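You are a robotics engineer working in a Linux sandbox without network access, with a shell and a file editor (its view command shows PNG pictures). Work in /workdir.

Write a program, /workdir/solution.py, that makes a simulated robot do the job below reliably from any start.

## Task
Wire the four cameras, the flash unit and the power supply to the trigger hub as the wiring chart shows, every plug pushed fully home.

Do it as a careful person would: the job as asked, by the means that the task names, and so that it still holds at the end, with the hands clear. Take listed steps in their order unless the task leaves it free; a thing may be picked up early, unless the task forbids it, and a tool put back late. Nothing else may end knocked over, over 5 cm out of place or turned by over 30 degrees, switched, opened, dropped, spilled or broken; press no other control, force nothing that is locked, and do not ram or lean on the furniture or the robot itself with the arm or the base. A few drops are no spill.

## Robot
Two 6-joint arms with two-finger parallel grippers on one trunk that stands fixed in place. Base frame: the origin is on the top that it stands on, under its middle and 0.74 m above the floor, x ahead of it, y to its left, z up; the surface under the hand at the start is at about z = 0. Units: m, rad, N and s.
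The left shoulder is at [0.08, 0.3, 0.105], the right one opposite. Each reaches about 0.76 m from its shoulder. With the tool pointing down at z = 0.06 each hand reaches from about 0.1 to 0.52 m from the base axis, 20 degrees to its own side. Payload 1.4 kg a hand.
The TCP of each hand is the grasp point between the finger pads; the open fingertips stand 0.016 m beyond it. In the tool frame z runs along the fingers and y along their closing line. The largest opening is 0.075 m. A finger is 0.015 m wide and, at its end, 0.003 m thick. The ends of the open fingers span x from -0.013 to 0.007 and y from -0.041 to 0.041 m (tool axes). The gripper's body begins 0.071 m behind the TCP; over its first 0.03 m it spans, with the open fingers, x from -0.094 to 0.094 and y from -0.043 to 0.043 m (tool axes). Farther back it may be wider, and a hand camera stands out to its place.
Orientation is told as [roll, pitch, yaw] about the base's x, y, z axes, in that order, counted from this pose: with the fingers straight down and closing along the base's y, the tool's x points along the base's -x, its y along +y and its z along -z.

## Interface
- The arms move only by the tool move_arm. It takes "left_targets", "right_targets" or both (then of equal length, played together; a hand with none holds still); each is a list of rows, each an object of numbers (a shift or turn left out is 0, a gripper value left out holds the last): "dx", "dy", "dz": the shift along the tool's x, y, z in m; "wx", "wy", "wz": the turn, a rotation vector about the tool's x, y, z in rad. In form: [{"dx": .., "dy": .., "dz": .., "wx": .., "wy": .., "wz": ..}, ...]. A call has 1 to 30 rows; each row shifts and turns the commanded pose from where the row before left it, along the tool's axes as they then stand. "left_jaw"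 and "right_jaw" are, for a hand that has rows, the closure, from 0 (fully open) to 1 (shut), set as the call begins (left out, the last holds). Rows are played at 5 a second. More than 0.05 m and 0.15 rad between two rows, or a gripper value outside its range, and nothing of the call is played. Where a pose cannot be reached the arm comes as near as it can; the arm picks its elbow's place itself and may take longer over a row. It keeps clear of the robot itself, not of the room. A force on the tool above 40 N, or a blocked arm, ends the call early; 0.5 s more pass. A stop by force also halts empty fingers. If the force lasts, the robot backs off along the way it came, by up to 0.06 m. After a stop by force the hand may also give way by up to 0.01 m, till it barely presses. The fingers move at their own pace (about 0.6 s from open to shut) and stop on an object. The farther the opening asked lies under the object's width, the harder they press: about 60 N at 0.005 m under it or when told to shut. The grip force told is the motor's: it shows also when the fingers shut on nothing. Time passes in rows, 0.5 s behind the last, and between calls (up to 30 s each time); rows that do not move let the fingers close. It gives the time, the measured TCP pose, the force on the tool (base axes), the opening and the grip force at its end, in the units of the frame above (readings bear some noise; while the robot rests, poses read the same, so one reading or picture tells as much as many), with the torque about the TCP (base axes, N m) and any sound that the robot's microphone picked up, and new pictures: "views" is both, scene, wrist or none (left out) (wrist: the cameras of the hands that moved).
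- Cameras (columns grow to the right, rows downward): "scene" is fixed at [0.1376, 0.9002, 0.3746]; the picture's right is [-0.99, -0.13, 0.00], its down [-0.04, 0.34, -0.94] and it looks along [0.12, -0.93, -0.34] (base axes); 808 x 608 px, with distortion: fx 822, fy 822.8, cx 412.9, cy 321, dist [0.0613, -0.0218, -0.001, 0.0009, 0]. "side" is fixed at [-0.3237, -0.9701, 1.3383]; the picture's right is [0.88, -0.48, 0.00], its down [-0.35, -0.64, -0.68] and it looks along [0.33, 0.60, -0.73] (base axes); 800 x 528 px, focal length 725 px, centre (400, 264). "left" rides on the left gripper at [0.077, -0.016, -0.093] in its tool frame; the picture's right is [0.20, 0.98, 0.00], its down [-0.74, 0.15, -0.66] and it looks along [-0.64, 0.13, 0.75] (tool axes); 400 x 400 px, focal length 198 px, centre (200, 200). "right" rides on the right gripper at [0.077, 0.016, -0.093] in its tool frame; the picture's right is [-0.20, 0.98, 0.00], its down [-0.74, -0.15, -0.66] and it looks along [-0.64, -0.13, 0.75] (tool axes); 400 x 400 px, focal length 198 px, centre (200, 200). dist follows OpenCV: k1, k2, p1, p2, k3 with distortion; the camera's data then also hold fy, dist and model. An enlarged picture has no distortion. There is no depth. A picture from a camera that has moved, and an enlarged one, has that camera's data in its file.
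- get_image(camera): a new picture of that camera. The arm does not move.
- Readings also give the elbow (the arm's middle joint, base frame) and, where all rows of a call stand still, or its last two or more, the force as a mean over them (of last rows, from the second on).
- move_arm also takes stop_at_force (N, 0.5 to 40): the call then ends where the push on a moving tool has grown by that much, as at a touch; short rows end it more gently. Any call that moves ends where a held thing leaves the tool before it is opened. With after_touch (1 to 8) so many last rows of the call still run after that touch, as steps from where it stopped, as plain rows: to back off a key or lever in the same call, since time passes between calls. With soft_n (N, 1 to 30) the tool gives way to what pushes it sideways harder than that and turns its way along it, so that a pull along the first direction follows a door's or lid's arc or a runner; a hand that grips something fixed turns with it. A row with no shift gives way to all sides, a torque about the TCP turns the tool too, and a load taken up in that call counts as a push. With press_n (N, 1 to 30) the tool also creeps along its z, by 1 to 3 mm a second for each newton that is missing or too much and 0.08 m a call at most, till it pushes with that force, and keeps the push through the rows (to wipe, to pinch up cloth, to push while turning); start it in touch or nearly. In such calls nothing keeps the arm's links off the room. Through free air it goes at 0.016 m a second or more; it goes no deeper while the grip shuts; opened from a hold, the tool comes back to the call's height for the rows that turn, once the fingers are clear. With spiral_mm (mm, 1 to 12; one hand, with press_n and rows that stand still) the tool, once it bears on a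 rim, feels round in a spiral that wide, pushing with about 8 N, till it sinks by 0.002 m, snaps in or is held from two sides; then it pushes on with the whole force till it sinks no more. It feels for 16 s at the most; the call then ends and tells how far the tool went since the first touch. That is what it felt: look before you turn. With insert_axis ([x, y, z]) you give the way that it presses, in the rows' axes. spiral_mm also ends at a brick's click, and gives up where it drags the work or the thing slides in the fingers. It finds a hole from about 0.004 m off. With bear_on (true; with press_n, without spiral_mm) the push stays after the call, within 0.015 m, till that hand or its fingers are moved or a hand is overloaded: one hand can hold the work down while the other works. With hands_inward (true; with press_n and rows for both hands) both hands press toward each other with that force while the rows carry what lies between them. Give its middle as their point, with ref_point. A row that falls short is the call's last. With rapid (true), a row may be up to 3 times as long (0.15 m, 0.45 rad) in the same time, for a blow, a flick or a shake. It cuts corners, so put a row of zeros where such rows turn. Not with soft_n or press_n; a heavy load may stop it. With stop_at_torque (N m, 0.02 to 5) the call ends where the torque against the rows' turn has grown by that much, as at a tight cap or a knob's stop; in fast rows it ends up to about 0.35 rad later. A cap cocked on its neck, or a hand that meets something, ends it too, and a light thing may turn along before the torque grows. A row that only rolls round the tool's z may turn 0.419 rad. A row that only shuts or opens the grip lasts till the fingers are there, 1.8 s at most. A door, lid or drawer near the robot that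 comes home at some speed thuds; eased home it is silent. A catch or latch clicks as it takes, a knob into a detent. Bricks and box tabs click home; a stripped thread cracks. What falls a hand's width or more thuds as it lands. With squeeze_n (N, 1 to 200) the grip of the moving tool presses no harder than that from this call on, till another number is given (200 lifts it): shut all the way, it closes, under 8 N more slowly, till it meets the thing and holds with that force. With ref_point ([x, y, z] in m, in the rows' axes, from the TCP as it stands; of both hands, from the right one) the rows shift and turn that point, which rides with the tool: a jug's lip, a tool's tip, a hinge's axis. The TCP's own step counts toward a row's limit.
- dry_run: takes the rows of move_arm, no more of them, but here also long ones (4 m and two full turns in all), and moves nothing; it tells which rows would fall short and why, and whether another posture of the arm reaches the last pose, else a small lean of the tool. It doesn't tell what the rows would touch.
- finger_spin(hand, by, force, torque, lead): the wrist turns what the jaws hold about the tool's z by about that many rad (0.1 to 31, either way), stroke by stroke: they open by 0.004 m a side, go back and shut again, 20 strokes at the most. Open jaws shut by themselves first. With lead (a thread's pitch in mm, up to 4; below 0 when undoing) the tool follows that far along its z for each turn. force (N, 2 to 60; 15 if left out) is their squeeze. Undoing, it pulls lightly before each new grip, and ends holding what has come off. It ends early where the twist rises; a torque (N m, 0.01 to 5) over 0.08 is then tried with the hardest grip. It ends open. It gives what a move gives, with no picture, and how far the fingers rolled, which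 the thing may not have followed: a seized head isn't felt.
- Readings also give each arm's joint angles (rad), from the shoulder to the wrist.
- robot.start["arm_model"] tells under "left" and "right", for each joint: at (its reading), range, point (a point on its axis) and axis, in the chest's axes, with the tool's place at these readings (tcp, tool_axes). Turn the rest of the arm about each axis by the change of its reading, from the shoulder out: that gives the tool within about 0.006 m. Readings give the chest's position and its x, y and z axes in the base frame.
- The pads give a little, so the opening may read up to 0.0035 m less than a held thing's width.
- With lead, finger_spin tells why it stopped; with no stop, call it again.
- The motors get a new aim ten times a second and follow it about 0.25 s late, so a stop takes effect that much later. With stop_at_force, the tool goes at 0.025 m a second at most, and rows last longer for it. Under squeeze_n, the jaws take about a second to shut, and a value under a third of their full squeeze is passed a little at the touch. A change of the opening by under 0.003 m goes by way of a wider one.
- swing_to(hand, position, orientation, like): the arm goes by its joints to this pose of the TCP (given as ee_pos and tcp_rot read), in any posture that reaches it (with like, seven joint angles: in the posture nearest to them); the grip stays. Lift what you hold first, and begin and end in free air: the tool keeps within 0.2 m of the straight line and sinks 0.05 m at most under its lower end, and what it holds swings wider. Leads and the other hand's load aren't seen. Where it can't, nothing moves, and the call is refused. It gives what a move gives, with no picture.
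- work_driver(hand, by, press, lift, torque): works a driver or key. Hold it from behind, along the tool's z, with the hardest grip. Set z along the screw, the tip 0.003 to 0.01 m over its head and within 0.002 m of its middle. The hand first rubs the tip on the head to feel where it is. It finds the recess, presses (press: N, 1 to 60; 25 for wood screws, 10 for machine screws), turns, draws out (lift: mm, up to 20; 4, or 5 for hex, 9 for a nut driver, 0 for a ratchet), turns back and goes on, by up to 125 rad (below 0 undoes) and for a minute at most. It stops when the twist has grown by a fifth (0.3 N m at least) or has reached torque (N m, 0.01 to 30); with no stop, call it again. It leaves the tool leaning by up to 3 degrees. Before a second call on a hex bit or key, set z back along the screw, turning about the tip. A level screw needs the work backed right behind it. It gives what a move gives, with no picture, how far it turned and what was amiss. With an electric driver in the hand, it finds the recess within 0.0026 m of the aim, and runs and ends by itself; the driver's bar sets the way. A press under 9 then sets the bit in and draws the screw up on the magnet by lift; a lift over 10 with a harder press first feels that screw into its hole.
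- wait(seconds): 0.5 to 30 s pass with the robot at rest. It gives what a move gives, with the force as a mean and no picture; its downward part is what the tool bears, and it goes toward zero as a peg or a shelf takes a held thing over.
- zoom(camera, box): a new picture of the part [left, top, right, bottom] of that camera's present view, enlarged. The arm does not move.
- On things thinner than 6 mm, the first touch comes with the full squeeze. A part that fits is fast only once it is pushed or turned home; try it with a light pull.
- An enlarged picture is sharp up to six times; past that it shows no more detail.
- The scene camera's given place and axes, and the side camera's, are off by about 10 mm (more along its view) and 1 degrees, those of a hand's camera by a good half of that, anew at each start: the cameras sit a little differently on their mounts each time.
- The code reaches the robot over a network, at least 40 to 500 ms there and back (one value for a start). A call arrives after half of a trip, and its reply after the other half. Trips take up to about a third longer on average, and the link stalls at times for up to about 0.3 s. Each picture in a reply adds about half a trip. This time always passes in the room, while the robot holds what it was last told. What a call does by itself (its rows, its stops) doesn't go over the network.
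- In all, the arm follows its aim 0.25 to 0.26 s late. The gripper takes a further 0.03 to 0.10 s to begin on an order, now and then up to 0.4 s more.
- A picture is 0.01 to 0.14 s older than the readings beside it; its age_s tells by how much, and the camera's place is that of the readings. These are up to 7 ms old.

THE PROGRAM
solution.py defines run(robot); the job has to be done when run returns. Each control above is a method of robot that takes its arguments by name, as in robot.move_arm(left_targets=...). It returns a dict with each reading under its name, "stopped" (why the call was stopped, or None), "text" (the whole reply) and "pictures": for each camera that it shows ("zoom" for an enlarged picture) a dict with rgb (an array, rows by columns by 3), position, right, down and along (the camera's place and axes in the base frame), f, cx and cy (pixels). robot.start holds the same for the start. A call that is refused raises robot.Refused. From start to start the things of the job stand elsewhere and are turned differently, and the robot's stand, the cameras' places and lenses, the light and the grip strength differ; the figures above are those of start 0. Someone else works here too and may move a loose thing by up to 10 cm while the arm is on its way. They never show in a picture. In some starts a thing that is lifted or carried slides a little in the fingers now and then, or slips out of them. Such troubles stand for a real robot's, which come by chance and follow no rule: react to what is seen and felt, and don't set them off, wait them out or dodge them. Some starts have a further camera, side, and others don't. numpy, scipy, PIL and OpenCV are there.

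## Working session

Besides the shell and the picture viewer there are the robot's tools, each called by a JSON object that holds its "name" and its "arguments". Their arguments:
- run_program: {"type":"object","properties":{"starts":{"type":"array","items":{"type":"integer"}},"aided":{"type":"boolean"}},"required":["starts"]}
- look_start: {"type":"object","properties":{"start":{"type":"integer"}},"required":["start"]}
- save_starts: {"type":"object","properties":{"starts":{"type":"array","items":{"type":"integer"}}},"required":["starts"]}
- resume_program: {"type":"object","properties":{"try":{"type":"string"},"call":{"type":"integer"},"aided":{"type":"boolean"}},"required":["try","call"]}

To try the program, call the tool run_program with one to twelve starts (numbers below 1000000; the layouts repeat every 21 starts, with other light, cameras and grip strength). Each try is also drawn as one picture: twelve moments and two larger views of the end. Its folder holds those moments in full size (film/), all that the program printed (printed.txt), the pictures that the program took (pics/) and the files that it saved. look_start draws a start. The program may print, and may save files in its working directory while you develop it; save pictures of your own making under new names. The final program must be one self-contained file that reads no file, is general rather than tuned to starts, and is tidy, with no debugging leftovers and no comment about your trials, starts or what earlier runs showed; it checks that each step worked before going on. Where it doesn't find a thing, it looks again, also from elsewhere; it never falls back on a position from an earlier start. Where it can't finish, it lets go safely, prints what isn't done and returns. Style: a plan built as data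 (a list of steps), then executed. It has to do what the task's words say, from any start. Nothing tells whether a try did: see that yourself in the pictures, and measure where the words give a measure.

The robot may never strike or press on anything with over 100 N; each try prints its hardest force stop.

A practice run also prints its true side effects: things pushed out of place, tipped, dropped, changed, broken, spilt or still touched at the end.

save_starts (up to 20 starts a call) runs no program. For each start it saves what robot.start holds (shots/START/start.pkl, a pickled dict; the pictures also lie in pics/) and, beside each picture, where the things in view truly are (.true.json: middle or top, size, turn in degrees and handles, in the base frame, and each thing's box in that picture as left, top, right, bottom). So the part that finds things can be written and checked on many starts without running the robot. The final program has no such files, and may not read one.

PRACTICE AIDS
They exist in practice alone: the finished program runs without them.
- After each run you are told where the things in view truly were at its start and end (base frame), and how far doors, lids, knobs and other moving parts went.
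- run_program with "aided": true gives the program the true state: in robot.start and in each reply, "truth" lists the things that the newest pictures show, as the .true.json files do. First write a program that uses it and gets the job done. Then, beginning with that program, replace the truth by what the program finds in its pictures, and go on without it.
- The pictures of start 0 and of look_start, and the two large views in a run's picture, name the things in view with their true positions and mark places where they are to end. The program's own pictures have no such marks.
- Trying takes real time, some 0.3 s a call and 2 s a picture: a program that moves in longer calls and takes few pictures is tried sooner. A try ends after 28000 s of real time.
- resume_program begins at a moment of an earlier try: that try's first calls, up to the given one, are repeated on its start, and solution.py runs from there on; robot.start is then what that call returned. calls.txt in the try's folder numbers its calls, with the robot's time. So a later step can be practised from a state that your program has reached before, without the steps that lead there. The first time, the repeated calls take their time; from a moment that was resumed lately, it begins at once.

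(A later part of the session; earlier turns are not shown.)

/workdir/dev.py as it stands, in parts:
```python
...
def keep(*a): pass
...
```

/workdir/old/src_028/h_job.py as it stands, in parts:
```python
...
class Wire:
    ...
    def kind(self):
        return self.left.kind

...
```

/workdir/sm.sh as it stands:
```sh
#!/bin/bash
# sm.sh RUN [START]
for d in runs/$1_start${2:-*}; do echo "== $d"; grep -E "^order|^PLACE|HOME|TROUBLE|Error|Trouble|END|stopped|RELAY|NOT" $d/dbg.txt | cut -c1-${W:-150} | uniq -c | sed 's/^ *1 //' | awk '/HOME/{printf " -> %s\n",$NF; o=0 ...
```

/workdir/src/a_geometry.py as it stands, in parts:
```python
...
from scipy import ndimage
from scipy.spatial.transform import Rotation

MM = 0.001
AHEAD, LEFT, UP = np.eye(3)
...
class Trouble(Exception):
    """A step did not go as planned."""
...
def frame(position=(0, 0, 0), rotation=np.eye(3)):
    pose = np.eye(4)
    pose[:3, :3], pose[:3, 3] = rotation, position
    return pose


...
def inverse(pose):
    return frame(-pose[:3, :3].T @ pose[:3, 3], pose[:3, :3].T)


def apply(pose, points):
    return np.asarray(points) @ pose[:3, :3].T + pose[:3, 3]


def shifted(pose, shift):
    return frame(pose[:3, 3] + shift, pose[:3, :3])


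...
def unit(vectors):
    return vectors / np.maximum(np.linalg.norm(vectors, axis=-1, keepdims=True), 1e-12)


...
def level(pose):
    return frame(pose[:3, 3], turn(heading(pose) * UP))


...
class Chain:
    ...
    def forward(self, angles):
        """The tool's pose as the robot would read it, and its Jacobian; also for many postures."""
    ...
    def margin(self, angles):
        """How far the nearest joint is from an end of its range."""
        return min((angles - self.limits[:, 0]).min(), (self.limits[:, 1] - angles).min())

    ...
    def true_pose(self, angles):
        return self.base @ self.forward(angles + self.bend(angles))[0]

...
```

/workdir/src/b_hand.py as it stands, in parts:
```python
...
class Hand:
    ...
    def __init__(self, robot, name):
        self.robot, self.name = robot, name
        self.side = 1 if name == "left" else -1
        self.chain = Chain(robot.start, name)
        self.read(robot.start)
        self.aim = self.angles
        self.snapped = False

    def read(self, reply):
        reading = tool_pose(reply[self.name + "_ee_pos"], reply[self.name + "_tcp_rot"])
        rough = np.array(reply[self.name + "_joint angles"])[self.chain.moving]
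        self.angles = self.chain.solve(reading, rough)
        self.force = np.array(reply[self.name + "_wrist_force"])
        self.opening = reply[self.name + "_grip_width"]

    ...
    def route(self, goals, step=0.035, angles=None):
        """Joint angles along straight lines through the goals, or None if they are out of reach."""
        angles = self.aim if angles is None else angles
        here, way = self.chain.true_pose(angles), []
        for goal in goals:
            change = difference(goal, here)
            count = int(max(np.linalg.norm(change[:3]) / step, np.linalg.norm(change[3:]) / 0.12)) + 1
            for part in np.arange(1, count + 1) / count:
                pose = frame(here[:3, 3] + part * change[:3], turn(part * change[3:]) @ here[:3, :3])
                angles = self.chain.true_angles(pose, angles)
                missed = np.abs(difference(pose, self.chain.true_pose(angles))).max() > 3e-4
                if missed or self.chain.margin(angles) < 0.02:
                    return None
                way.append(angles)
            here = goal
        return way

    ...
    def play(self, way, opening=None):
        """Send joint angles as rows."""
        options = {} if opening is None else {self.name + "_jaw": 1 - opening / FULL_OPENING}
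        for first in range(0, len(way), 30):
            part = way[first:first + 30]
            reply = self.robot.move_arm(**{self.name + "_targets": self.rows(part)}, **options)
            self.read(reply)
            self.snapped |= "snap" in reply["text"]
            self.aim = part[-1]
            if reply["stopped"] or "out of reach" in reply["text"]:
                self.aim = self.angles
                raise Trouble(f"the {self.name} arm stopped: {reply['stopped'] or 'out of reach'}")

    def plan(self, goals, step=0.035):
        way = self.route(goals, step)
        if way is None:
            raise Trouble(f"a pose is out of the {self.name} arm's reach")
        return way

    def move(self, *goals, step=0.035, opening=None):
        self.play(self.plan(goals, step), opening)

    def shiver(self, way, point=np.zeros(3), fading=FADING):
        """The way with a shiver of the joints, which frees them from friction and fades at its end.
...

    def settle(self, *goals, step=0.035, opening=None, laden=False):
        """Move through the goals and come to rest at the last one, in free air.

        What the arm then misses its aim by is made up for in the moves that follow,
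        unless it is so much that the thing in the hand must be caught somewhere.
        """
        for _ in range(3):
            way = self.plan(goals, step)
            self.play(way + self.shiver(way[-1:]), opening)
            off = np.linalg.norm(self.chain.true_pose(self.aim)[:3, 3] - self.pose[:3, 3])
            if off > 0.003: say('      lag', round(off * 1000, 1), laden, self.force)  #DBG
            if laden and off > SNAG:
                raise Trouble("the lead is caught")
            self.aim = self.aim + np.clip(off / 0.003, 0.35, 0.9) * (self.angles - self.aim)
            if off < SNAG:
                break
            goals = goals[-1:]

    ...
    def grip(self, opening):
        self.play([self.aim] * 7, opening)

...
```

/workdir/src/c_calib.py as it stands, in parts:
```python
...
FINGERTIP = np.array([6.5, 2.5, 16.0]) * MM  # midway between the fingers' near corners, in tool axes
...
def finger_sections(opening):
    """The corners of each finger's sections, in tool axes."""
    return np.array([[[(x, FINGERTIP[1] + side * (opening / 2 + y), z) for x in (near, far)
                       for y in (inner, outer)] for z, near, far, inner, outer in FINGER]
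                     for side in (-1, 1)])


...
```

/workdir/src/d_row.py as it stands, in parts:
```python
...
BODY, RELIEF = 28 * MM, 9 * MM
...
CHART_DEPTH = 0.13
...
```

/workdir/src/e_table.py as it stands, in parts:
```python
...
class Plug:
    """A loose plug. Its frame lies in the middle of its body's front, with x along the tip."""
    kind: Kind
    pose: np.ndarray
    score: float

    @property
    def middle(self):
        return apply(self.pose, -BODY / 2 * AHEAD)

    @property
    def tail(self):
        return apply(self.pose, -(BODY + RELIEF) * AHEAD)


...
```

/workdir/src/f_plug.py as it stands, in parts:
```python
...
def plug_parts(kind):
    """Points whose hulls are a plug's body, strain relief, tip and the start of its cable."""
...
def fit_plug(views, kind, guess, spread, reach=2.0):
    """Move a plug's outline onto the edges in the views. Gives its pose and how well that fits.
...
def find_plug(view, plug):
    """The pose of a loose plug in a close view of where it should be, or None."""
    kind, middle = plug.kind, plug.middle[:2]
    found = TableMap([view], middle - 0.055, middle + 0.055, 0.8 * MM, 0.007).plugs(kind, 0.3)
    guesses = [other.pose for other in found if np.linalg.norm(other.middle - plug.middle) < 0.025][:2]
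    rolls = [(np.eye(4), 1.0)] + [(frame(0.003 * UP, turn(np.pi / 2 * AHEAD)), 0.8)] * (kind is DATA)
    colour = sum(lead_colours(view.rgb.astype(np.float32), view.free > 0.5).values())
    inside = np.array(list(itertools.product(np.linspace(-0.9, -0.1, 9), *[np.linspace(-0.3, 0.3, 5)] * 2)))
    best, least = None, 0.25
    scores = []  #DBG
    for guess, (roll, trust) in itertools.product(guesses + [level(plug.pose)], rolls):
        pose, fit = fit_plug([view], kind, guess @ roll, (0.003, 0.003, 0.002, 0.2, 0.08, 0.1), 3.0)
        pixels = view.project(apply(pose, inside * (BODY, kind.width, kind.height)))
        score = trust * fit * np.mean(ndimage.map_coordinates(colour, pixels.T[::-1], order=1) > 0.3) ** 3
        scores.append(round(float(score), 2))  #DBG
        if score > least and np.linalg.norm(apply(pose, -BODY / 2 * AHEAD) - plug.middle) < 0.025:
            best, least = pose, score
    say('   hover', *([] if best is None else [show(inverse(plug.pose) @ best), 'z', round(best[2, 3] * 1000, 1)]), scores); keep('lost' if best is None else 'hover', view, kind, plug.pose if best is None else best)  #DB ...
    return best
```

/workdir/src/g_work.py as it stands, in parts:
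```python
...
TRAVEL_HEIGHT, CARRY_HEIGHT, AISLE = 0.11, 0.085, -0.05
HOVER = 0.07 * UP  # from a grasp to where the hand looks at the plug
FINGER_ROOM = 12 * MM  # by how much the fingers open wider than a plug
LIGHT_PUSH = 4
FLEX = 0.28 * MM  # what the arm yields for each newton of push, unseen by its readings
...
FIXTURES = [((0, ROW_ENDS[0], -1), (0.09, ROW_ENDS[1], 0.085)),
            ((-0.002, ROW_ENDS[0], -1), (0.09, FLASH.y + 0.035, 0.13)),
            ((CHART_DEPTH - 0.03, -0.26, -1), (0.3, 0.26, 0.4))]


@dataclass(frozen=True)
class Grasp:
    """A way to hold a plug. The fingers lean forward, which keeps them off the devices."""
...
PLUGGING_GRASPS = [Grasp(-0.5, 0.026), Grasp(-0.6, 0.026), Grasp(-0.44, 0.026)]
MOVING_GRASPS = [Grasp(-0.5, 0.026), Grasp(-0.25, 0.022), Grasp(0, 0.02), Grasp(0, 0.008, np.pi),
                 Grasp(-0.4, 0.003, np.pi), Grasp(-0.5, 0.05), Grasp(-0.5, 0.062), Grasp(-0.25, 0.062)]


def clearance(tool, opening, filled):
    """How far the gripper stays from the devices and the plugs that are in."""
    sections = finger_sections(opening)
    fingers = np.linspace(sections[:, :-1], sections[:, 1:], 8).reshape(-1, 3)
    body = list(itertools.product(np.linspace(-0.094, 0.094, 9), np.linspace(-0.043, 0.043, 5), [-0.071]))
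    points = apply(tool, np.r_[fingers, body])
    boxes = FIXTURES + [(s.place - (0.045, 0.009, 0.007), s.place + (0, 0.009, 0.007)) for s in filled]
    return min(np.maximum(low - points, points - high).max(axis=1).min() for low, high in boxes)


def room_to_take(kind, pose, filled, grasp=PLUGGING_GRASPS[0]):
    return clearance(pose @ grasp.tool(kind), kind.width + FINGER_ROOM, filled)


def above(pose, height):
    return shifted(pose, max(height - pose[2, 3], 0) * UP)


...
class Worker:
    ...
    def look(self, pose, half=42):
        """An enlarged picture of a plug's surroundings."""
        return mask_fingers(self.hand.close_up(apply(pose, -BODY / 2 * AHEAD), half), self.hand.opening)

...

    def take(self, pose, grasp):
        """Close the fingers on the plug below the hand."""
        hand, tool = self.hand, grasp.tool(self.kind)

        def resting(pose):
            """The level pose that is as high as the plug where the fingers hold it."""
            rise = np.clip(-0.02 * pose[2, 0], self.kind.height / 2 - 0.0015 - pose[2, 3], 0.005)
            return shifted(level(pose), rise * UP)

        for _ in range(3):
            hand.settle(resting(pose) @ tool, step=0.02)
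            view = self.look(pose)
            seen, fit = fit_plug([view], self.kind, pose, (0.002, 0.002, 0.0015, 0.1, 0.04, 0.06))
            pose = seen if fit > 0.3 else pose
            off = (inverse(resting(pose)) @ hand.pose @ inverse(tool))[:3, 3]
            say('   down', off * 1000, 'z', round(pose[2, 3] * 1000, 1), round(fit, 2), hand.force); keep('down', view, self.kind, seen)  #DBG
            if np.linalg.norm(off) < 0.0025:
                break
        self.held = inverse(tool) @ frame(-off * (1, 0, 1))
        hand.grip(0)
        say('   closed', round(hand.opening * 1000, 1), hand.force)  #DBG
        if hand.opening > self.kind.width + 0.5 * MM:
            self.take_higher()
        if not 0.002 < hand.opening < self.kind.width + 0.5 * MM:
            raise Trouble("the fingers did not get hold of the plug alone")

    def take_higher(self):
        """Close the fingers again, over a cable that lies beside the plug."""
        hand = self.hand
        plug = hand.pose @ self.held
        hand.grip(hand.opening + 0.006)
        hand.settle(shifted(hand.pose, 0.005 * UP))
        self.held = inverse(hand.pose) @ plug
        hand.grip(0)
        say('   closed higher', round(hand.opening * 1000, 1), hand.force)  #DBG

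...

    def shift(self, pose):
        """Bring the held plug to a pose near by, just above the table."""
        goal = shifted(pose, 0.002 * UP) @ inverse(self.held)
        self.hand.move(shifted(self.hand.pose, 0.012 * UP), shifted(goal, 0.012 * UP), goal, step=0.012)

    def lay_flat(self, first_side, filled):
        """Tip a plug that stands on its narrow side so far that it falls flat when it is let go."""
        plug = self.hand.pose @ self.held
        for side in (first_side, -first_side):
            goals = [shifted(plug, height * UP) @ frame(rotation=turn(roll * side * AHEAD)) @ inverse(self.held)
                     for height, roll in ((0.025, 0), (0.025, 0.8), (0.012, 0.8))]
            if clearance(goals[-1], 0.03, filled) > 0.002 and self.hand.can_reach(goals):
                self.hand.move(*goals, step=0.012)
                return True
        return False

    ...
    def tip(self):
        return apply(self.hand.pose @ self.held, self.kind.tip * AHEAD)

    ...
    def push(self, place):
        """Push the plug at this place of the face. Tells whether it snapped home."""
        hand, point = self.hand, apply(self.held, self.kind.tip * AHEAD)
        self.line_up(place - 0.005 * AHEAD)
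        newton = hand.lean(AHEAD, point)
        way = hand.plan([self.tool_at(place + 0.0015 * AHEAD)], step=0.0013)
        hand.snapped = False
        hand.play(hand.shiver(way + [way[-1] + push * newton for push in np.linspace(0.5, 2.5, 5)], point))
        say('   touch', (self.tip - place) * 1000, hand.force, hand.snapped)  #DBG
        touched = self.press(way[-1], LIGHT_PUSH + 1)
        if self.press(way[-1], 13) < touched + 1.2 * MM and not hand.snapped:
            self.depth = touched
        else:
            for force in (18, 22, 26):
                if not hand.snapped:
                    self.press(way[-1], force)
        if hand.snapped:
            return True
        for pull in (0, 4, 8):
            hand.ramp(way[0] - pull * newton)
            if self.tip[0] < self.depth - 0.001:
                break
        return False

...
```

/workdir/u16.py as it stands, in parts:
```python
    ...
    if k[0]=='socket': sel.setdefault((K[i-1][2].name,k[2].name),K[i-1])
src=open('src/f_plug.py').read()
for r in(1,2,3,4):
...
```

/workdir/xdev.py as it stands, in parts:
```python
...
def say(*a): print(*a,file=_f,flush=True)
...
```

```bash
cd /workdir && cat maps.py pk.py && ./sm.sh 029 2>&1 | cut -c1-130 | head -150
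```

```text
from dev import *
from u8 import draw
run=sys.argv[1]; K=kept(run); T=[i for i,e in enumerate(K) if e[0]=='table']
sel=[int(a) for a in sys.argv[2:]] or T
out=[]
for i in sel[:16]:
    e=K[i]; M=TableMap(e[1],*TABLE_AREA); im=np.ascontiguousarray(draw(M,e[3])[55:300,130:800]); cv2.putText(im,str(i),(4,14),0,.5,(0,255,255)); out.append(cv2.resize(im,None,fx=.75,fy=.75,interpolation=cv2.INTER_AREA))
print(T); mont(out,'v/a.png',3)
from dev import *
K=kept(sys.argv[1]); out=[]
for i in map(int,sys.argv[2:]):
    e=K[i]
    if e[0]=='socket':
        im=overlay(e[1],None,None,0.8,f'{i} socket'); p=(e[1].project(e[3])+.5)*0.8; cv2.circle(im,(int(319-p[0]),int(319-p[1])),3,(0,255,0),1); out.append(im)
    else: out.append(overlay(e[1],e[2],e[3],0.8,f'{i} {e[0]}'))
mont(out,'v/a.png',4)
== runs/029_start0
order 20.13 [('the yellow camera', -5), ('the green camera', 79), ('the red camera', 194), ('the power supply', 379), ('the blue c
RELAY data [ -88.8 -165.     5.5] 15 -> [-107.5 -215.     5.5] 0 right -0.5 0.026 0 ['the yellow camera']
PLACE data [-78.8 -65.    5.5] -25 -> camera 3 from the left right -0.5  -> 1
PLACE data [-37.5  -7.5   5.5] 0 -> CAM 4 right -0.5  -> 2
RELAY data [-182.5  135.     5.5] -30 -> [-207.5  172.5    5.5] -22 left 0 0.02 0 ['the green camera']
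PLACE data [-103.8   77.5    5.5] -5 -> camera 2 from the left left -0.5  -> 1
RELAY data [-142.5  -85.     5.5] -80 -> [ -82.5 -110.     5.5] 0 left -0.5 0.026 0 []
RELAY data [ -83.8 -110.     5.5] -55 -> [ -57.5 -122.5    5.5] -34 right -0.5 0.026 0 []
PLACE data [ -75.  -113.8    5.5] -60 -> CAM 2 right -0.5  -> 1
PLACE data [-148.8  193.7    5.5] -30 -> camera 1 from the left left -0.5  -> 1
RELAY data [-183.8  128.7    5.5] -75 -> [-220.   128.7    5.5] -34 left -0.25 0.022 0 []
PLACE data [-226.3  121.2    5.5] -90 -> CAM 1 left -0.5  -> 1
PLACE power [-77.5 316.2   6. ] 20 -> POWER left -0.5  -> 1
PLACE power [-105.   343.7    6. ] 75 -> the supply's OUT left -0.5  -> 1
PLACE data [ -71.3 -230.     5.5] 15 -> camera 4 from the left right -0.5  -> 1
RELAY data [ -60.  -181.3    5.5] 5 -> [ -70.  -118.8    5.5] 0 right -0.5 0.026 0 []
RELAY data [ -75.  -131.3    5.5] 25 -> [ -70.  -106.3    5.5] 0 right -0.5 0.026 0 []
PLACE data [ -92.5 -106.3    5.5] 35 -> CAM 3 right -0.5  -> 1
PLACE sync [ -85.  -316.3    6. ] 5 -> FLASH right -0.5  -> 1
PLACE sync [ -82.5 -341.3    6. ] -60 -> the flash's SYNC right -0.6 
TROUBLE the lead is caught
PLACE sync [-116.3 -352.5    6. ] -75 -> the flash's SYNC right -0.6  -> 2
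NOT DONE 12
END 4071 cpu 170
== runs/029_start1
order 15.03 [('the yellow camera', -26), ('the green camera', 95), ('the red camera', 210), ('the power supply', 241), ('the blue 
RELAY data [-130.  -168.8    5.5] -30 -> [-145.  -206.3    5.5] -34 right -0.5 0.026 0 ['the yellow camera']
PLACE data [-112.5  -90.     5.5] 5 -> camera 3 from the left right -0.5  -> 1
PLACE data [-88.8 -25.    5.5] 25 -> CAM 4 right -0.5  -> 1
RELAY data [-125.   138.7    5.5] -15 -> [-170.   201.2    5.5] 0 left -0.5 0.026 0 ['the green camera']
RELAY power [-55.  172.5   6. ] -5 -> [-70. 210.   6.] 0 left -0.5 0.026 0 ['the green camera']
PLACE data [-33.8  92.5   5.5] -25 -> camera 2 from the left left -0.5  -> 1
PLACE data [-63.8  33.7   5.5] -30 -> CAM 2 left -0.5  -> 1
RELAY power [-51.3 241.2   6. ] -5 -> [-57.5 278.7   6. ] 0 left -0.5 0.026 0 ['the red camera']
RELAY power [-66.3 207.5   6. ] 10 -> [-82.5 295.    6. ] 0 left -0.5 0.026 0 ['the red camera']
      5 TROUBLE no hand can take the plug as it lies
PLACE data [-112.5  212.5    5.5] -10 -> camera 1 from the left left -0.5  -> 1
RELAY data [-170.  -141.3    5.5] -85 -> [ -82.5 -116.3    5.5] 0 left -0.5 0.026 0 []
TROUBLE the plug is no longer where it was seen
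PLACE data [-62.5 221.2   5.5] 55 -> CAM 1 left -0.6 
TROUBLE the plug lies otherwise than it seemed
RELAY data [-60.6 232.9   7.4] 47 -> [-82.5 245.4   5.5] 34 left -0.5 0.05 0 []
RELAY data [-58.8 241.2   5.5] 30 -> [-95.  266.2   5.5] 34 left -0.5 0.05 0 []
RELAY data [-56.3 221.2   5.5] 5 -> [-70.  246.2   5.5] 0 left -0.5 0.05 0 []
PLACE data [-55.  228.7   5.5] 5 -> CAM 1 left -0.5  -> 1
RELAY power [-105.   231.2    6. ] 75 -> [-132.5  243.7    6. ] 34 left -0.5 0.026 0 []
RELAY power [-135.   242.5    6. ] 80 -> [-157.5  230.     6. ] 34 left -0.5 0.026 0 []
PLACE power [-157.5  238.7    6. ] 85 -> the supply's OUT left -0.5  -> 1
     15 TROUBLE no hand can take the plug as it lies
NOT DONE 7
END 3289 cpu 303
== runs/029_start11
order 15.7 [('the yellow camera', -20), ('the green camera', 91), ('the red camera', 229), ('the power supply', 340), ('the blue c
RELAY data [ -37.5 -175.     5.5] -10 -> [ -70.  -212.5    5.5] 0 right -0.5 0.026 0 ['the yellow camera']
PLACE data [-68.8 -82.5   5.5] -20 -> camera 3 from the left right -0.5  -> 1
PLACE data [-42.5 -23.8   5.5] 25 -> CAM 4 right -0.5  -> 1
RELAY data [-87.5 161.2   5.5] -5 -> [-107.5  211.2    5.5] 0 left -0.5 0.026 0 ['the green camera']
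PLACE data [-113.8   91.2    5.5] 5 -> camera 2 from the left left -0.5  -> 1
PLACE data [-103.8  208.7    5.5] 10 -> CAM 2 left -0.5  -> 1
PLACE data [-75.  220.    5.5] 45 -> camera 1 from the left left -0.5  -> 1
RELAY data [-80.   18.7   5.5] -55 -> [-70.   81.2   5.5] -34 left -0.5 0.026 0 []
PLACE data [-70.   72.5   5.5] -35 -> CAM 1 left -0.5  -> 1
PLACE power [-128.8  258.7    6. ] -10 -> POWER left -0.5  -> 1
PLACE power [-132.5  312.5    6. ] 70 -> the supply's OUT left -0.5  -> 1
PLACE data [ -48.8 -241.3    5.5] 0 -> camera 4 from the left right -0.5  -> 1
PLACE data [ -48.8 -203.8    5.5] -10 -> CAM 3 right -0.6 
TROUBLE the lead is caught
PLACE data [ -55.  -215.     5.5] 5 -> CAM 3 right -0.6 
TROUBLE the lead is caught
PLACE data [ -61.3 -228.8    5.5] 10 -> CAM 3 right -0.5 
TROUBLE the fingers do not hold the plug by its sides
RELAY data [ -41.3 -210.     5.5] 30 -> [ -70.  -247.5    5.5] 23 right -0.5 0.062 0 []
TROUBLE the right arm stopped: out of reach
      3 TROUBLE clearing a pose is out of the right arm's reach
TROUBLE a pose is out of the right arm's reach
      3 TROUBLE clearing a pose is out of the right arm's reach
TROUBLE a pose is out of the right arm's reach
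      3 TROUBLE clearing a pose is out of the right arm's reach
TROUBLE a pose is out of the right arm's reach
      3 TROUBLE clearing a pose is out of the right arm's reach
TROUBLE a pose is out of the right arm's reach
      3 TROUBLE clearing a pose is out of the right arm's reach
TROUBLE a pose is out of the right arm's reach
      3 TROUBLE clearing a pose is out of the right arm's reach
TROUBLE a pose is out of the right arm's reach
      3 TROUBLE clearing a pose is out of the right arm's reach
TROUBLE a pose is out of the right arm's reach
      3 TROUBLE clearing a pose is out of the right arm's reach
TROUBLE a pose is out of the right arm's reach
      3 TROUBLE clearing a pose is out of the right arm's reach
TROUBLE a pose is out of the right arm's reach
      3 TROUBLE clearing a pose is out of the right arm's reach
TROUBLE a pose is out of the right arm's reach
      3 TROUBLE clearing a pose is out of the right arm's reach
NOT DONE 9
END 2830 cpu 122
== runs/029_start12
order 16.02 [('the green camera', 84), ('the yellow camera', -163), ('the blue camera', -35), ('the flash unit', -274), ('the red 
RELAY data [-121.3  170.     5.5] 15 -> [-145.   195.     5.5] 27 left -0.5 0.026 0 ['the green camera']
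PLACE data [-92.5  87.5   5.5] -15 -> camera 2 from the left left -0.5  -> 1
PLACE data [-101.3   18.7    5.5] -35 -> CAM 2 left -0.5  -> 2
PLACE data [-130.  -162.5    5.5] 5 -> CAM 4 right -0.5  -> 1
PLACE data [-111.3 -222.5    5.5] -50 -> camera 3 from the left right -0.5  -> 1
PLACE data [-72.5 -35.    5.5] 10 -> CAM 3 left -0.5  -> 1
PLACE data [ -63.8 -101.3    5.5] 0 -> camera 4 from the left right -0.5  -> 1
PLACE sync [-135.  -272.5    6. ] -10 -> FLASH right -0.5  -> 1
PLACE sync [-138.8 -318.8    6. ] -70 -> the flash's SYNC right -0.6 
TROUBLE the lead is caught
PLACE sync [-111.3 -321.3    6. ] -55 -> the flash's SYNC right -0.6  -> 6
RELAY data [-108.8  158.7    5.5] 30 -> [-82.5  96.2   5.5] 3 left -0.5 0.026 0 []
PLACE data [-85.  102.5   5.5] 5 -> CAM 1 left -0.5  -> 1
PLACE data [-138.8  227.5    5.5] 65 -> camera 1 from the left left -0.5  -> 1
PLACE power [-55.  323.7   6. ] -35 -> POWER left -0.5  -> 1
PLACE power [-38.8 325.    6. ] 50 -> the supply's OUT left -0.5  -> 1
END 4089 cpu 146
== runs/029_start13
order 16.7 [('the yellow camera', -25), ('the green camera', 129), ('the power supply', 255), ('the red camera', 194), ('the blue 
RELAY data [-131.3 -158.8    5.5] 35 -> [-157.5 -208.8    5.5] 25 right -0.5 0.026 0 ['the yellow camera']
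PLACE data [-82.5 -87.5   5.5] -25 -> camera 3 from the left right -0.5  -> 1
PLACE data [-52.5 -31.3   5.5] 25 -> CAM 4 left -0.5  -> 1
RELAY data [-172.5  130.     5.5] -25 -> [-207.5  167.5    5.5] -17 left -0.25 0.022 0 ['the green camera']
RELAY power [-33.8 192.5   6. ] 25 -> [-57.5 217.5   6. ] 0 left -0.5 0.026 0 ['the green camera']
PLACE data [-91.3  75.    5.5] -35 -> CAM 2 left -0.5  -> 1
PLACE data [-47.5 125.    5.5] 10 -> camera 2 from the left left -0.5  -> 1
RELAY data [-146.3  195.     5.5] -20 -> [-220.   207.5    5.5] 0 left -0.25 0.022 0 ['the power supply']
PLACE power [-63.8 257.5   6. ] 0 -> the supply's OUT left -0.5  -> 1
PLACE power [-53.8 215.    6. ] -5 -> POWER left -0.5  -> 1
RELAY data [-220.   202.5    5.5] -10 -> [-220.   240.     5.5] 0 left 0 0.02 0 []
RELAY data [-212.5  166.2    5.5] -5 -> [-220.   191.2    5.5] 0 left -0.25 0.022 0 []
      2 TROUBLE no hand can take the plug as it lies
RELAY data [-217.5  188.7    5.5] 5 -> [-220.   163.7    5.5] 0 left -0.25 0.022 0 []
RELAY data [-217.5  233.7    5.5] 0 -> [-220.   208.7    5.5] 0 left 0 0.02 0 []
PLACE data [-220.   160.     5.5] 0 -> CAM 1 left -0.5  -> 1
PLACE data [-191.3  218.7    5.5] 80 -> camera 1 from the left left -0.5  -> 1
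PLACE data [-100.  -216.3    5.5] 35 -> camera 4 from the left right -0.5  -> 1
RELAY data [-110.  -136.3    5.5] 40 -> [ -70.  -111.3    5.5] 0 right -0.5 0.026 0 []
PLACE data [ -67.5 -110.     5.5] 30 -> CAM 3 right -0.5  -> 1
PLACE sync [ -46.3 -313.8    6. ] -10 -> FLASH right -0.5  -> 1
PLACE sync [ -70.  -336.3    6. ] -60 -> the flash's SYNC right -0.6  -> 2
NOT DONE 12
END 4129 cpu 200
== runs/029_start16
order 20.71 [('the yellow camera', -11), ('the red camera', 227), ('the green camera', 94), ('the power supply', 387), ('the blue 
RELAY data [ -33.8 -176.3    5.5] -25 -> [ -70.  -213.8    5.5] 0 right -0.5 0.026 0 ['the yellow camera']
PLACE data [-100.   -78.8    5.5] -5 -> camera 3 from the left right -0.5  -> 1
PLACE data [-88.8 -15.    5.5] 40 -> CAM 4 left -0.5  -> 1
RELAY data [-47.5  93.7   5.5] -15 -> [-57.5 118.7   5.5] -6 left -0.5 0.026 0 ['the red camera']
PLACE data [-57.5 161.2   5.5] -15 -> CAM 1 left -0.5  -> 1
PLACE data [-37.5 221.2   5.5] 30 -> camera 1 from the left left -0.5  -> 1
```

```bash
cd /workdir && rm -f v/a.png && python maps.py 029_start2 && ls -la v/a.png
```

```text
[1, 4, 12, 20, 28, 36, 43, 51, 59, 67, 75, 83, 86, 89, 97, 105]
-rw-r--r-- 1 agent agent 513560 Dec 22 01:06 v/a.png
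```

View /workdir/v/a.png

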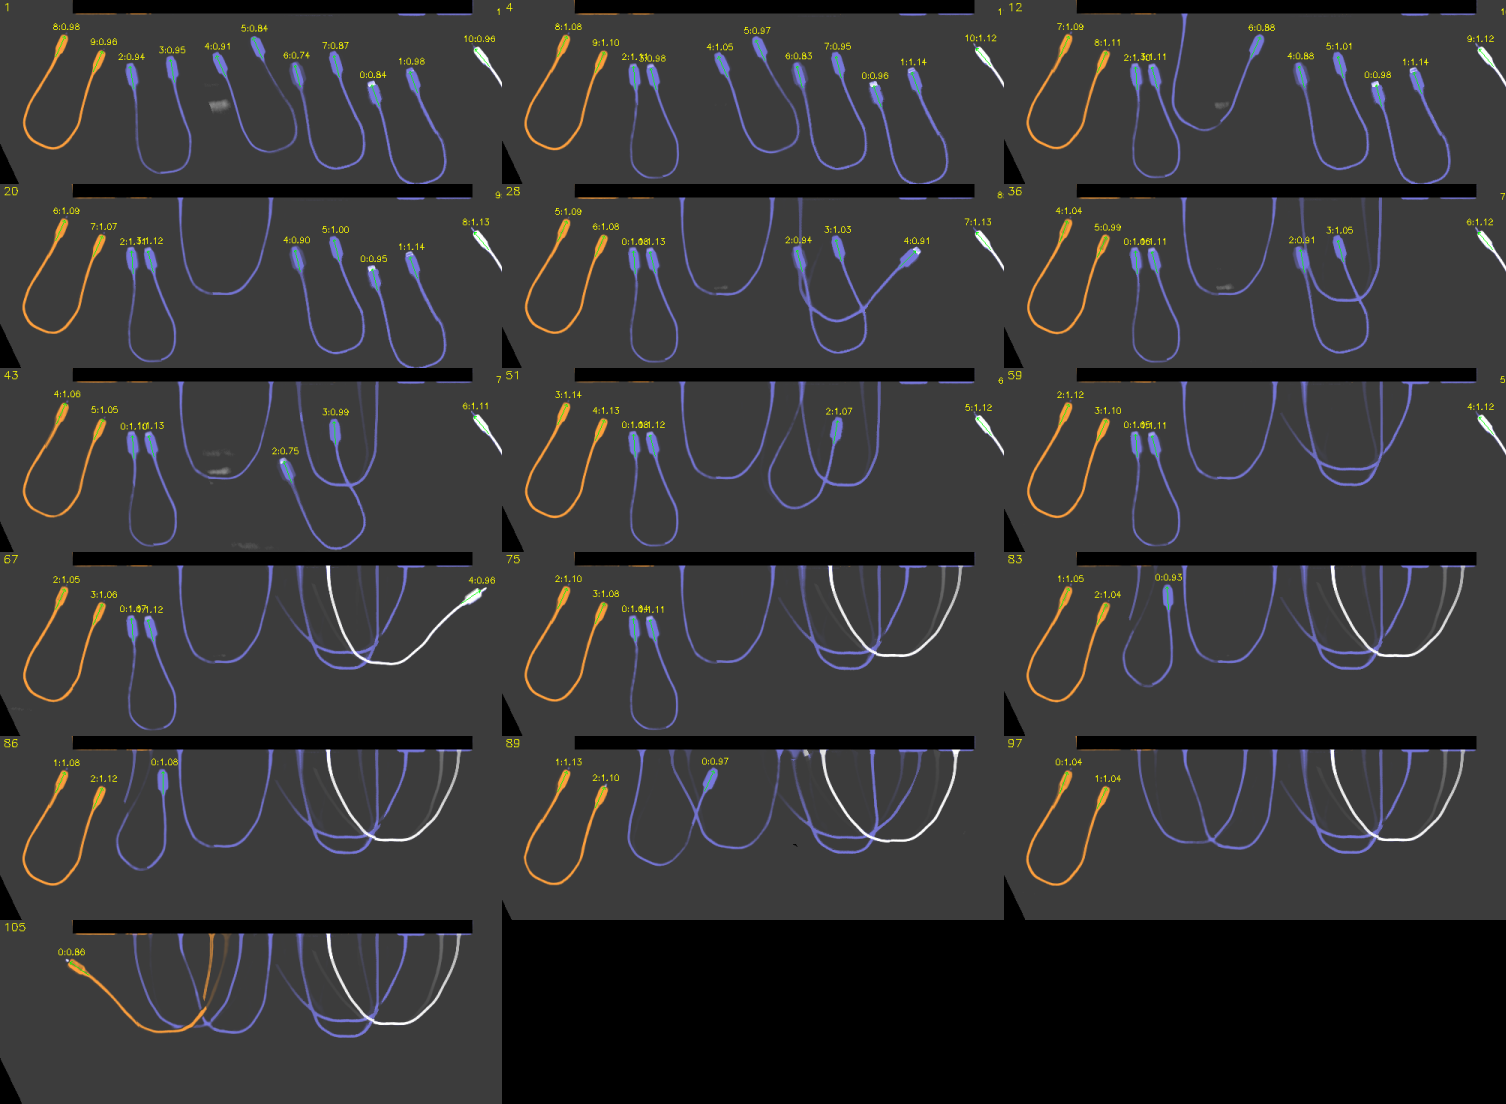

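```bash
cd /workdir && cat > u29.py <<'E'
import re,glob,numpy as np
np.set_printoptions(precision=1,suppress=True,linewidth=200)
F=[];N=[];L=[]
for d in sorted(glob.glob('runs/029_start*')):
    cur=[];lag=[]
    for l in open(d+'/dbg.txt'):
        if l.startswith('   hover'): cur=[];lag=[]
        if l.startswith('      lag'): lag.append(float(l.split()[1]))
        if l.startswith('   down'): cur.append([float(x) for x in re.findall(r'-?\d+\.\d*',l)[:5]])
        if l.startswith('   closed '):
            if cur: F.append(cur[0]); N.append(len(cur)); L.append(max(lag+[0]))
            cur=[]
F=np.array(F);print(len(F),np.bincount(N)); print(np.percentile(F,[1,5,25,50,75,95,99],axis=0)); print(np.sort(L)[::-1][:40])
E
python u29.py; sed -n 1,60p runs/029_start2/dbg.txt | cut -c1-200
```

```text
209 [  0 177  17  15]
[[-2.1 -4.4 -1.6  4.7  0.3]
 [-1.3 -2.1 -0.5  5.2  0.6]
 [-0.4 -0.7  0.   5.8  0.7]
 [ 0.2 -0.1  0.4  6.4  0.8]
 [ 0.8  0.6  0.8  7.   0.8]
 [ 2.4  1.8  2.6  8.6  0.9]
 [ 4.9  4.2  5.6 10.6  0.9]]
[13.3 12.3 10.   9.6  8.9  7.7  7.5  7.2  7.   6.9  5.7  5.7  4.2  4.1  3.9  3.9  3.7  3.2  3.   3.   0.   0.   0.   0.   0.   0.   0.   0.   0.   0.   0.   0.   0.   0.   0.   0.   0.   0.   0.
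  0. ]
  pairing [40.6, 66.9, 72.2]
      [1 table t=260]
leads [[('d', -134, -168, 20, 0.84), ('d', -111, -231, 20, 0.98)], [('d', -104, 237, 10, 0.94), ('d', -93, 170, 10, 0.95)], [('d', -85, 90, 25, 0.91), ('d', -55, 29, 25, 0.84)], [('d', -101, -39, 15, 
order 19.33 [('the green camera', 90), ('the yellow camera', -168), ('the blue camera', -39), ('the flash unit', -345), ('the red camera', 237), ('the power supply', 354)]
RELAY data [-92.5 170.    5.5] 10 -> [-107.5  207.5    5.5] 0 left -0.5 0.026 0 ['the green camera']
   hover [-1.5  2.7  0.2] [ 0.6 -0.8 -0.6] z 5.7 [0.39, 0.24, 0.39, 0.24]
   down [-0.1  1.3  0.3] z 5.5 0.72 [-0.4  0.4 -1.6]
   closed 15.9 [ 0.3  0.9 -0.2]
  pairing [28.0, 65.0, 65.2]
      [4 table t=357]
leads [[('d', -135, -168, 20, 0.96), ('d', -113, -231, 20, 1.14)], [('d', -104, 236, 5, 1.11), ('d', -106, 205, 15, 0.98)], [('d', -86, 90, 25, 1.05), ('d', -59, 27, 25, 0.97)], [('d', -103, -39, 15, 
PLACE data [-86.3  90.    5.5] 25 -> camera 2 from the left left -0.5 
   hover [-0.4  2.7  0.7] [ 0.6 -1.  -0.6] z 6.2 [0.48, 0.3, 0.47, 0.3]
   down [-0.   1.4  0.3] z 5.4 0.72 [-3.7  4.  -1.4]
   closed 16.0 [ 0.5 -0.8  0.1]
   held [-0.3  0.1  0.1] [-0.   0.8  0. ] [0.81, 0.69, 0.82, 0.65, 0.74]
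   held [-0.5  0.1  0.4] [-0.  -0.4  0. ] [0.77, 0.67, 0.78, 0.58, 0.71]
   held [-0.4  0.1  0.1] [ 0.  -0.2 -0. ] [0.77, 0.36, 0.79, 0.66, 0.74]
   socket [ 0.  -0.1 -0.4] 0.67 1.0
  try 0 0 0 depth 0.0
   line up [-1.3  0.1  0.1]
   touch [3.1 0.8 0.8] [-0.8 -0.2  0.3] False
     F 5 [  4.  165.7  50.4] [-2.  -0.9  1.6] False
     F 13 [  6.4 166.5  50.5] [-6.1  1.  -4.1] False
     F 18 [ 10.6 165.6  50.6] [ 0.6 -0.2 -1.4] True
  HOME camera 2 from the left after 1
   seat [  1.4 165.8  49.4] [-1.1  0.2  0.4] [ 0.1 -0.6 -0.6] 0.0 0.76
  pairing [14.1, 34.9, 35.1]
      [12 table t=510]
leads [[('d', -134, -168, 15, 0.98), ('d', -113, -231, 20, 1.14)], [('d', -105, 236, 5, 1.1), ('d', -104, 206, 15, 1.11)], [('d', -103, -39, 15, 0.88), ('d', -86, -104, 15, 1.01)], [('d', -54, 35, -25
PLACE data [-53.8  35.    5.5] -25 -> CAM 2 left -0.5 
   hover [-1.1  2.6  0.8] [ 1.  -1.   0.7] z 6.3 [0.47, 0.29, 0.47, 0.28]
   down [-1.3 -0.2  0.9] z 5.5 0.65 [ 1.7 -1.9  0.6]
   closed 16.1 [ 1.5 -0.4  0.1]
   held [-0.   0.   0.3] [ 0.   0.1 -0. ] [0.87, 0.81, 0.88, 0.59, 0.77]
   held [-0.4  0.   0.5] [ 0.  -1.5 -0. ] [0.83, 0.75, 0.86, 0.52, 0.77]
   held [-0.3  0.   0.1] [-0. -0. -0.] [0.9, 0.81, 0.91, 0.61, 0.84]
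   socket [0.  0.2 0.2] 0.61 1.0
  try 0 0 0 depth 0.0
   line up [ 1.  -1.3  1.1]
   line up [ 0.2 -0.5  0.8]
   touch [3.9 2.3 1. ] [-2.2  0.  -0.6] False
     F 5 [ 4.4 22.6 51.1] [-2.2 -1.   0.5] False
     F 13 [ 6.3 22.5 51.2] [-2.6  0.9 -2.3] False
     F 18 [11.2 22.  51.7] [ 4.5 -5.8  1.1] True
  HOME CAM 2 after 1
   seat [ 1.3 21.4 50.6] [-1.2  0.4  0.5] [-0.4  0.2 -1. ] 0.0 0.87
  pairing [13.4, 60.8, 60.8]
      [20 table t=675]
leads [[('d', -134, -168, 15, 0.95), ('d', -114, -231, 20, 1.14)], [('d', -105, 236, 5, 1.11), ('d', -104, 206, 15, 1.12)], [('d', -103, -39, 15, 0.9), ('d', -85, -104, 15, 1.0)], [('p', -53, 354, -25
PLACE data [-133.8 -167.5    5.5] 15 -> CAM 4 right -0.5 
   hover [0.4 0.7 0.7] [-1.6 -1.7  3.6] z 6.2 [0.5, 0.33, 0.5, 0.33]
   down [ 0.9 -0.6  0.3] z 6.4 0.75 [ 0.1  0.1 -1. ]
   closed 15.9 [-0.4 -0.7  0.4]
   held [-0.9 -0.2  0.7] [-0.  -0.3  0.1] [0.86, 0.71, 0.89, 0.85, 0.77]
   held [-0.8 -0.1  0.4] [ 0.1 -0.7  0. ] [0.91, 0.81, 0.92, 0.85, 0.82]
   held [-0.4 -0.   0. ] [ 0.   0.4 -0. ] [0.94, 0.84, 0.94, 0.68, 0.89]
   socket [ 0.   0.1 -0.2] 0.64 1.0
  try 0 0 0 depth 0.0
   line up [-0.7  0.5 -0.5]
```

```bash
cd /workdir && python - <<'E'
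import re
def sub(fn,a,b):
    s=open(fn).read(); assert s.count(a)==1,(fn,a,s.count(a)); open(fn,'w').write(s.replace(a,b))
H='src/b_hand.py'
sub(H,"""        self.aim = self.angles
        self.snapped = False
""","""        self.aim = self.angles
        self.last_high = self.angles  # the last posture well above the table
        self.snapped = False
""")
sub(H,"""        here, way = self.chain.true_pose(angles), []
""","""        here, way = self.chain.true_pose(angles), []
        least = min(0.03, self.chain.margin(angles) - 0.005)
""")
sub(H,"self.chain.margin(angles) < 0.02:","self.chain.margin(angles) < least:")
sub(H,"""                raise Trouble(f"the {self.name} arm stopped: {reply['stopped'] or 'out of reach'}")
""","""                raise Trouble(f"the {self.name} arm stopped: {reply['stopped'] or 'out of reach'}")
            high = np.array(part)[self.chain.forward(np.array(part))[0][:, 2, 3] > 0.095]
            self.last_high = high[-1] if len(high) else self.last_high
""")
sub(H,'''    def settle(self, *goals, step=0.035, opening=None, laden=False):
        """Move through the goals and come to rest at the last one, in free air.

        What the arm then misses its aim by is made up for in the moves that follow,
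        unless it is so much that the thing in the hand must be caught somewhere.
        """
        for _ in range(3):
            way = self.plan(goals, step)
            self.play(way + self.shiver(way[-1:]), opening)
''','''    def glide(self, *goals, step=0.035, opening=None):
        """Move through the goals, and end at the last one without friction holding the arm back."""
        way = self.plan(goals, step)
        self.play(way + self.shiver(way[-1:]), opening)

    def settle(self, *goals, step=0.035, opening=None, laden=False):
        """Glide through free air, and make up in later moves for what the arm misses its aim by.

        A laden arm that misses it by much is held back by the lead.
        """
        for _ in range(3):
            self.glide(*goals, step=step, opening=opening)
''')

W='src/g_work.py'
sub(W,"FINGER_ROOM = 12 * MM  # by how much the fingers open wider than a plug\n",
"""LIFT = 0.012 * UP  # enough to pass over the plugs on the table
FINGER_ROOM = 10 * MM  # by how much the fingers open wider than a plug
""")
sub(W,"""MOVING_GRASPS = [Grasp(-0.5, 0.026), Grasp(-0.25, 0.022), Grasp(0, 0.02), Grasp(0, 0.008, np.pi),
                 Grasp(-0.4, 0.003, np.pi), Grasp(-0.5, 0.05), Grasp(-0.5, 0.062), Grasp(-0.25, 0.062)]
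""","""BODY_GRASPS = [Grasp(-0.5, 0.026), Grasp(-0.25, 0.022), Grasp(0, 0.02), Grasp(0, 0.008, np.pi),
               Grasp(-0.4, 0.003, np.pi)]
CABLE_GRASPS = [Grasp(pitch, back, yaw) for yaw in (0, 0.4, -0.4, 0.8, -0.8)
                for back in (0.05, 0.063, 0.076) for pitch in (-0.5, 0)]
""")
s=open(W).read()
a=s.index("def clearance("); b=s.index("def room_to_take(")
s=s[:a]+'''def clearance(tool, opening, filled):
    """How far the gripper stays from the devices, the plugs that are in and the start of their cables."""
    fingers = np.linspace(*finger_sections(opening)[:, :, 1::2], 9)
    fingers = np.linspace(fingers[:, :, 0], fingers[:, :, 1], 5)
    fingers = np.linspace(fingers[:, :, :-1], fingers[:, :, 1:], 7).reshape(-1, 3)
    body = list(itertools.product(np.linspace(-0.094, 0.094, 9), np.linspace(-0.043, 0.043, 5), [-0.071]))
    points = apply(tool, np.r_[fingers, body])
    boxes = FIXTURES + [(socket.place - size, socket.place + size * (0, 1, 1))
                        for socket in filled for size in PLUGGED_SIZES]
    return min(np.maximum(low - points, points - high).max(axis=1).min() for low, high in boxes)


'''+s[b:]
a=s.index("def above(")
s=s[:a]+'''def gap(points, others):
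    """How near two sets of points come to each other, seen from above."""
    return np.linalg.norm(points[:, None, :2] - others[:, :2], axis=2).min(initial=1)


def side_step(tool, width, cables, filled, goal):
    """How far beside a grasp the shut fingers best come down to miss hanging cables, or None if none is near."""
    spine = apply(tool, np.linspace((-0.03, FINGERTIP[1], -0.011), (0.006, FINGERTIP[1], -0.03), 9))
    if gap(spine, cables) > 0.032:
        return None
    onward = unit(goal[:3, 3] - tool[:3, 3])
    return max(np.outer(np.linspace(-0.018, 0.018, 13), tool[:3, 1]),
               key=lambda shift: (min(gap(spine + shift, cables), 0.018) - 0.2 * np.linalg.norm(shift)
                                  + 0.1 * shift @ onward + 3 * min(clearance(shifted(tool, shift), width, filled), 0)))


'''+s[a:]
s=s.replace("""            ((CHART_DEPTH - 0.03, -0.26, -1), (0.3, 0.26, 0.4))]
""","""            ((CHART_DEPTH - 0.03, -0.26, -1), (0.3, 0.26, 0.4))]
PLUGGED_SIZES = np.array([(37, 9, 7), (60, 4, 7)]) * MM  # length, half width and half height: plug, stiff end of cable
""")
a=s.index("    def take(self, pose, grasp):"); b=s.index("    def take_higher(self):")
s=s[:a]+'''    def part_cables(self, pose, tool, aside):
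        """Bring the shut fingers down beside the plug and over it, so that opening them pushes cables away."""
        top = apply(pose, plug_parts(self.kind)[0])[:, 2].max()
        over = shifted(tool, (top + 0.003 - apply(tool, FINGERTIP)[2]) * UP)
        self.hand.grip(0)
        self.hand.glide(shifted(tool, HOVER + aside), shifted(over, aside), over, step=0.01)
        say('   parted', aside * 1000, (self.hand.pose[:3, 3] - over[:3, 3]) * 1000, self.hand.force)  #DBG
        self.hand.grip(self.kind.width + FINGER_ROOM)

    def take(self, pose, grasp, aside):
        """Close the fingers on the plug below the hand and lift it, by way of a side step if there is one."""
        hand, tool = self.hand, grasp.tool(self.kind)

        def resting(pose):
            """The level pose that is as high as the plug where the fingers hold it."""
            rise = np.clip(-0.02 * pose[2, 0], self.kind.height / 2 - 0.0015 - pose[2, 3], 0.005)
            return shifted(level(pose), rise * UP)

        if aside is not None:
            self.part_cables(pose, resting(pose) @ tool, aside)
        beyond = np.zeros(3)
        for _ in range(3):
            goal = resting(pose) @ tool
            hand.glide(shifted(goal, beyond), step=0.02)
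            beyond = np.clip(beyond + 0.8 * (goal - hand.pose)[:3, 3], -0.005, 0.005)
            view = self.look(pose)
            seen, fit = fit_plug([view], self.kind, pose, (0.002, 0.002, 0.0015, 0.1, 0.04, 0.06))
            pose = seen if fit > 0.3 else pose
            off = (inverse(resting(pose)) @ hand.pose @ inverse(tool))[:3, 3]
            say('   down', off * 1000, 'z', round(pose[2, 3] * 1000, 1), round(fit, 2), hand.force, beyond * 1000); keep('down', view, self.kind, seen)  #DBG
            if np.linalg.norm(off * (1, 0.6, 1)) < 0.0025:
                break
        self.held = inverse(tool) @ frame(-off * (1, 0, 1))
        hand.grip(0)
        say('   closed', round(hand.opening * 1000, 1), hand.force)  #DBG
        if hand.opening > self.kind.width + 0.5 * MM:
            self.take_higher()
        if not 0.8 * MM < hand.opening < self.kind.width + 0.5 * MM:
            raise Trouble("the fingers did not get hold of the plug alone")
        way_out = [shifted(resting(pose) @ inverse(self.held), LIFT)]
        if aside is not None:
            way_out.append(shifted(way_out[0], aside + min(AISLE - self.tip[0], 0) * AHEAD))
        hand.move(*way_out, step=0.01)

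'''+s[b:]
s=s.replace("        hand.settle(shifted(hand.pose, 0.005 * UP))\n","        hand.glide(shifted(hand.pose, 0.005 * UP))\n")
a=s.index("    def shift(self, pose):"); b=s.index("    def lay_flat(")
s=s[:a]+'''    def lay_down(self, pose):
        """Bring the lifted plug to a pose on the table near by."""
        goal = shifted(pose, 0.002 * UP) @ inverse(self.held)
        self.hand.move(shifted(goal, LIFT), goal, step=0.012)

'''+s[b:]
s=s.replace("((0.025, 0), (0.025, 0.8), (0.012, 0.8))","((0.013, 0), (0.013, 0.8), (0, 0.8))")
s=s.replace("Tip a plug that stands on its narrow side so far that it falls flat when it is let go.","Tip a lifted plug that stood on its narrow side so far that it falls flat when it is let go.")
s=s.replace("for force in (18, 22, 26):","for force in (18, 22, 26, 30, 34):").replace("for pull in (0, 4, 8):","for pull in (0, 4, 8, 14, 20):")
open(W,'w').write(s)

sub('src/f_plug.py',"""        if score > least and np.linalg.norm(apply(pose, -BODY / 2 * AHEAD) - plug.middle) < 0.025:
            best, least = pose, score
""","""        off = np.linalg.norm(apply(pose, -BODY / 2 * AHEAD) - plug.middle)
        if score > 0.25 and off < 0.025 and score / (1 + (off / 0.015) ** 2) > most:
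            best, most = pose, score / (1 + (off / 0.015) ** 2)
""")
sub('src/f_plug.py',"best, least = None, 0.25","best, most = None, 0")
sub('src/e_table.py','''@dataclass
class Plug:''','''@dataclass(eq=False)
class Plug:''')
sub('src/e_table.py',"""    score: float

""","""    score: float = 0.0
    seen: bool = True  # whether pose is where it was last seen, rather than a guess

""")
sub('src/a_geometry.py',"from scipy.spatial.transform","from scipy.optimize import linear_sum_assignment\nfrom scipy.spatial.transform")
E
grep -h "hover" runs/029_start*/dbg.txt | python -c "
import sys,re,numpy as np
S=[max(eval(l[l.rindex('['):])) for l in sys.stdin]; print(np.sort(S)[:40], np.median(S))"; grep -h "   seat" runs/029_start*/dbg.txt | awk '{print $NF}' | sort -n | head -20 | xargs
```

```text
[0.05 0.25 0.3  0.31 0.36 0.37 0.38 0.38 0.38 0.39 0.4  0.4  0.4  0.41
 0.41 0.41 0.41 0.42 0.42 0.43 0.43 0.44 0.44 0.44 0.44 0.44 0.44 0.45
 0.45 0.45 0.45 0.46 0.46 0.46 0.46 0.46 0.46 0.47 0.47 0.47] 0.56
0.25 0.7 0.71 0.71 0.71 0.71 0.71 0.72 0.72 0.72 0.72 0.72 0.72 0.72 0.72 0.72 0.73 0.73 0.73 0.73
```

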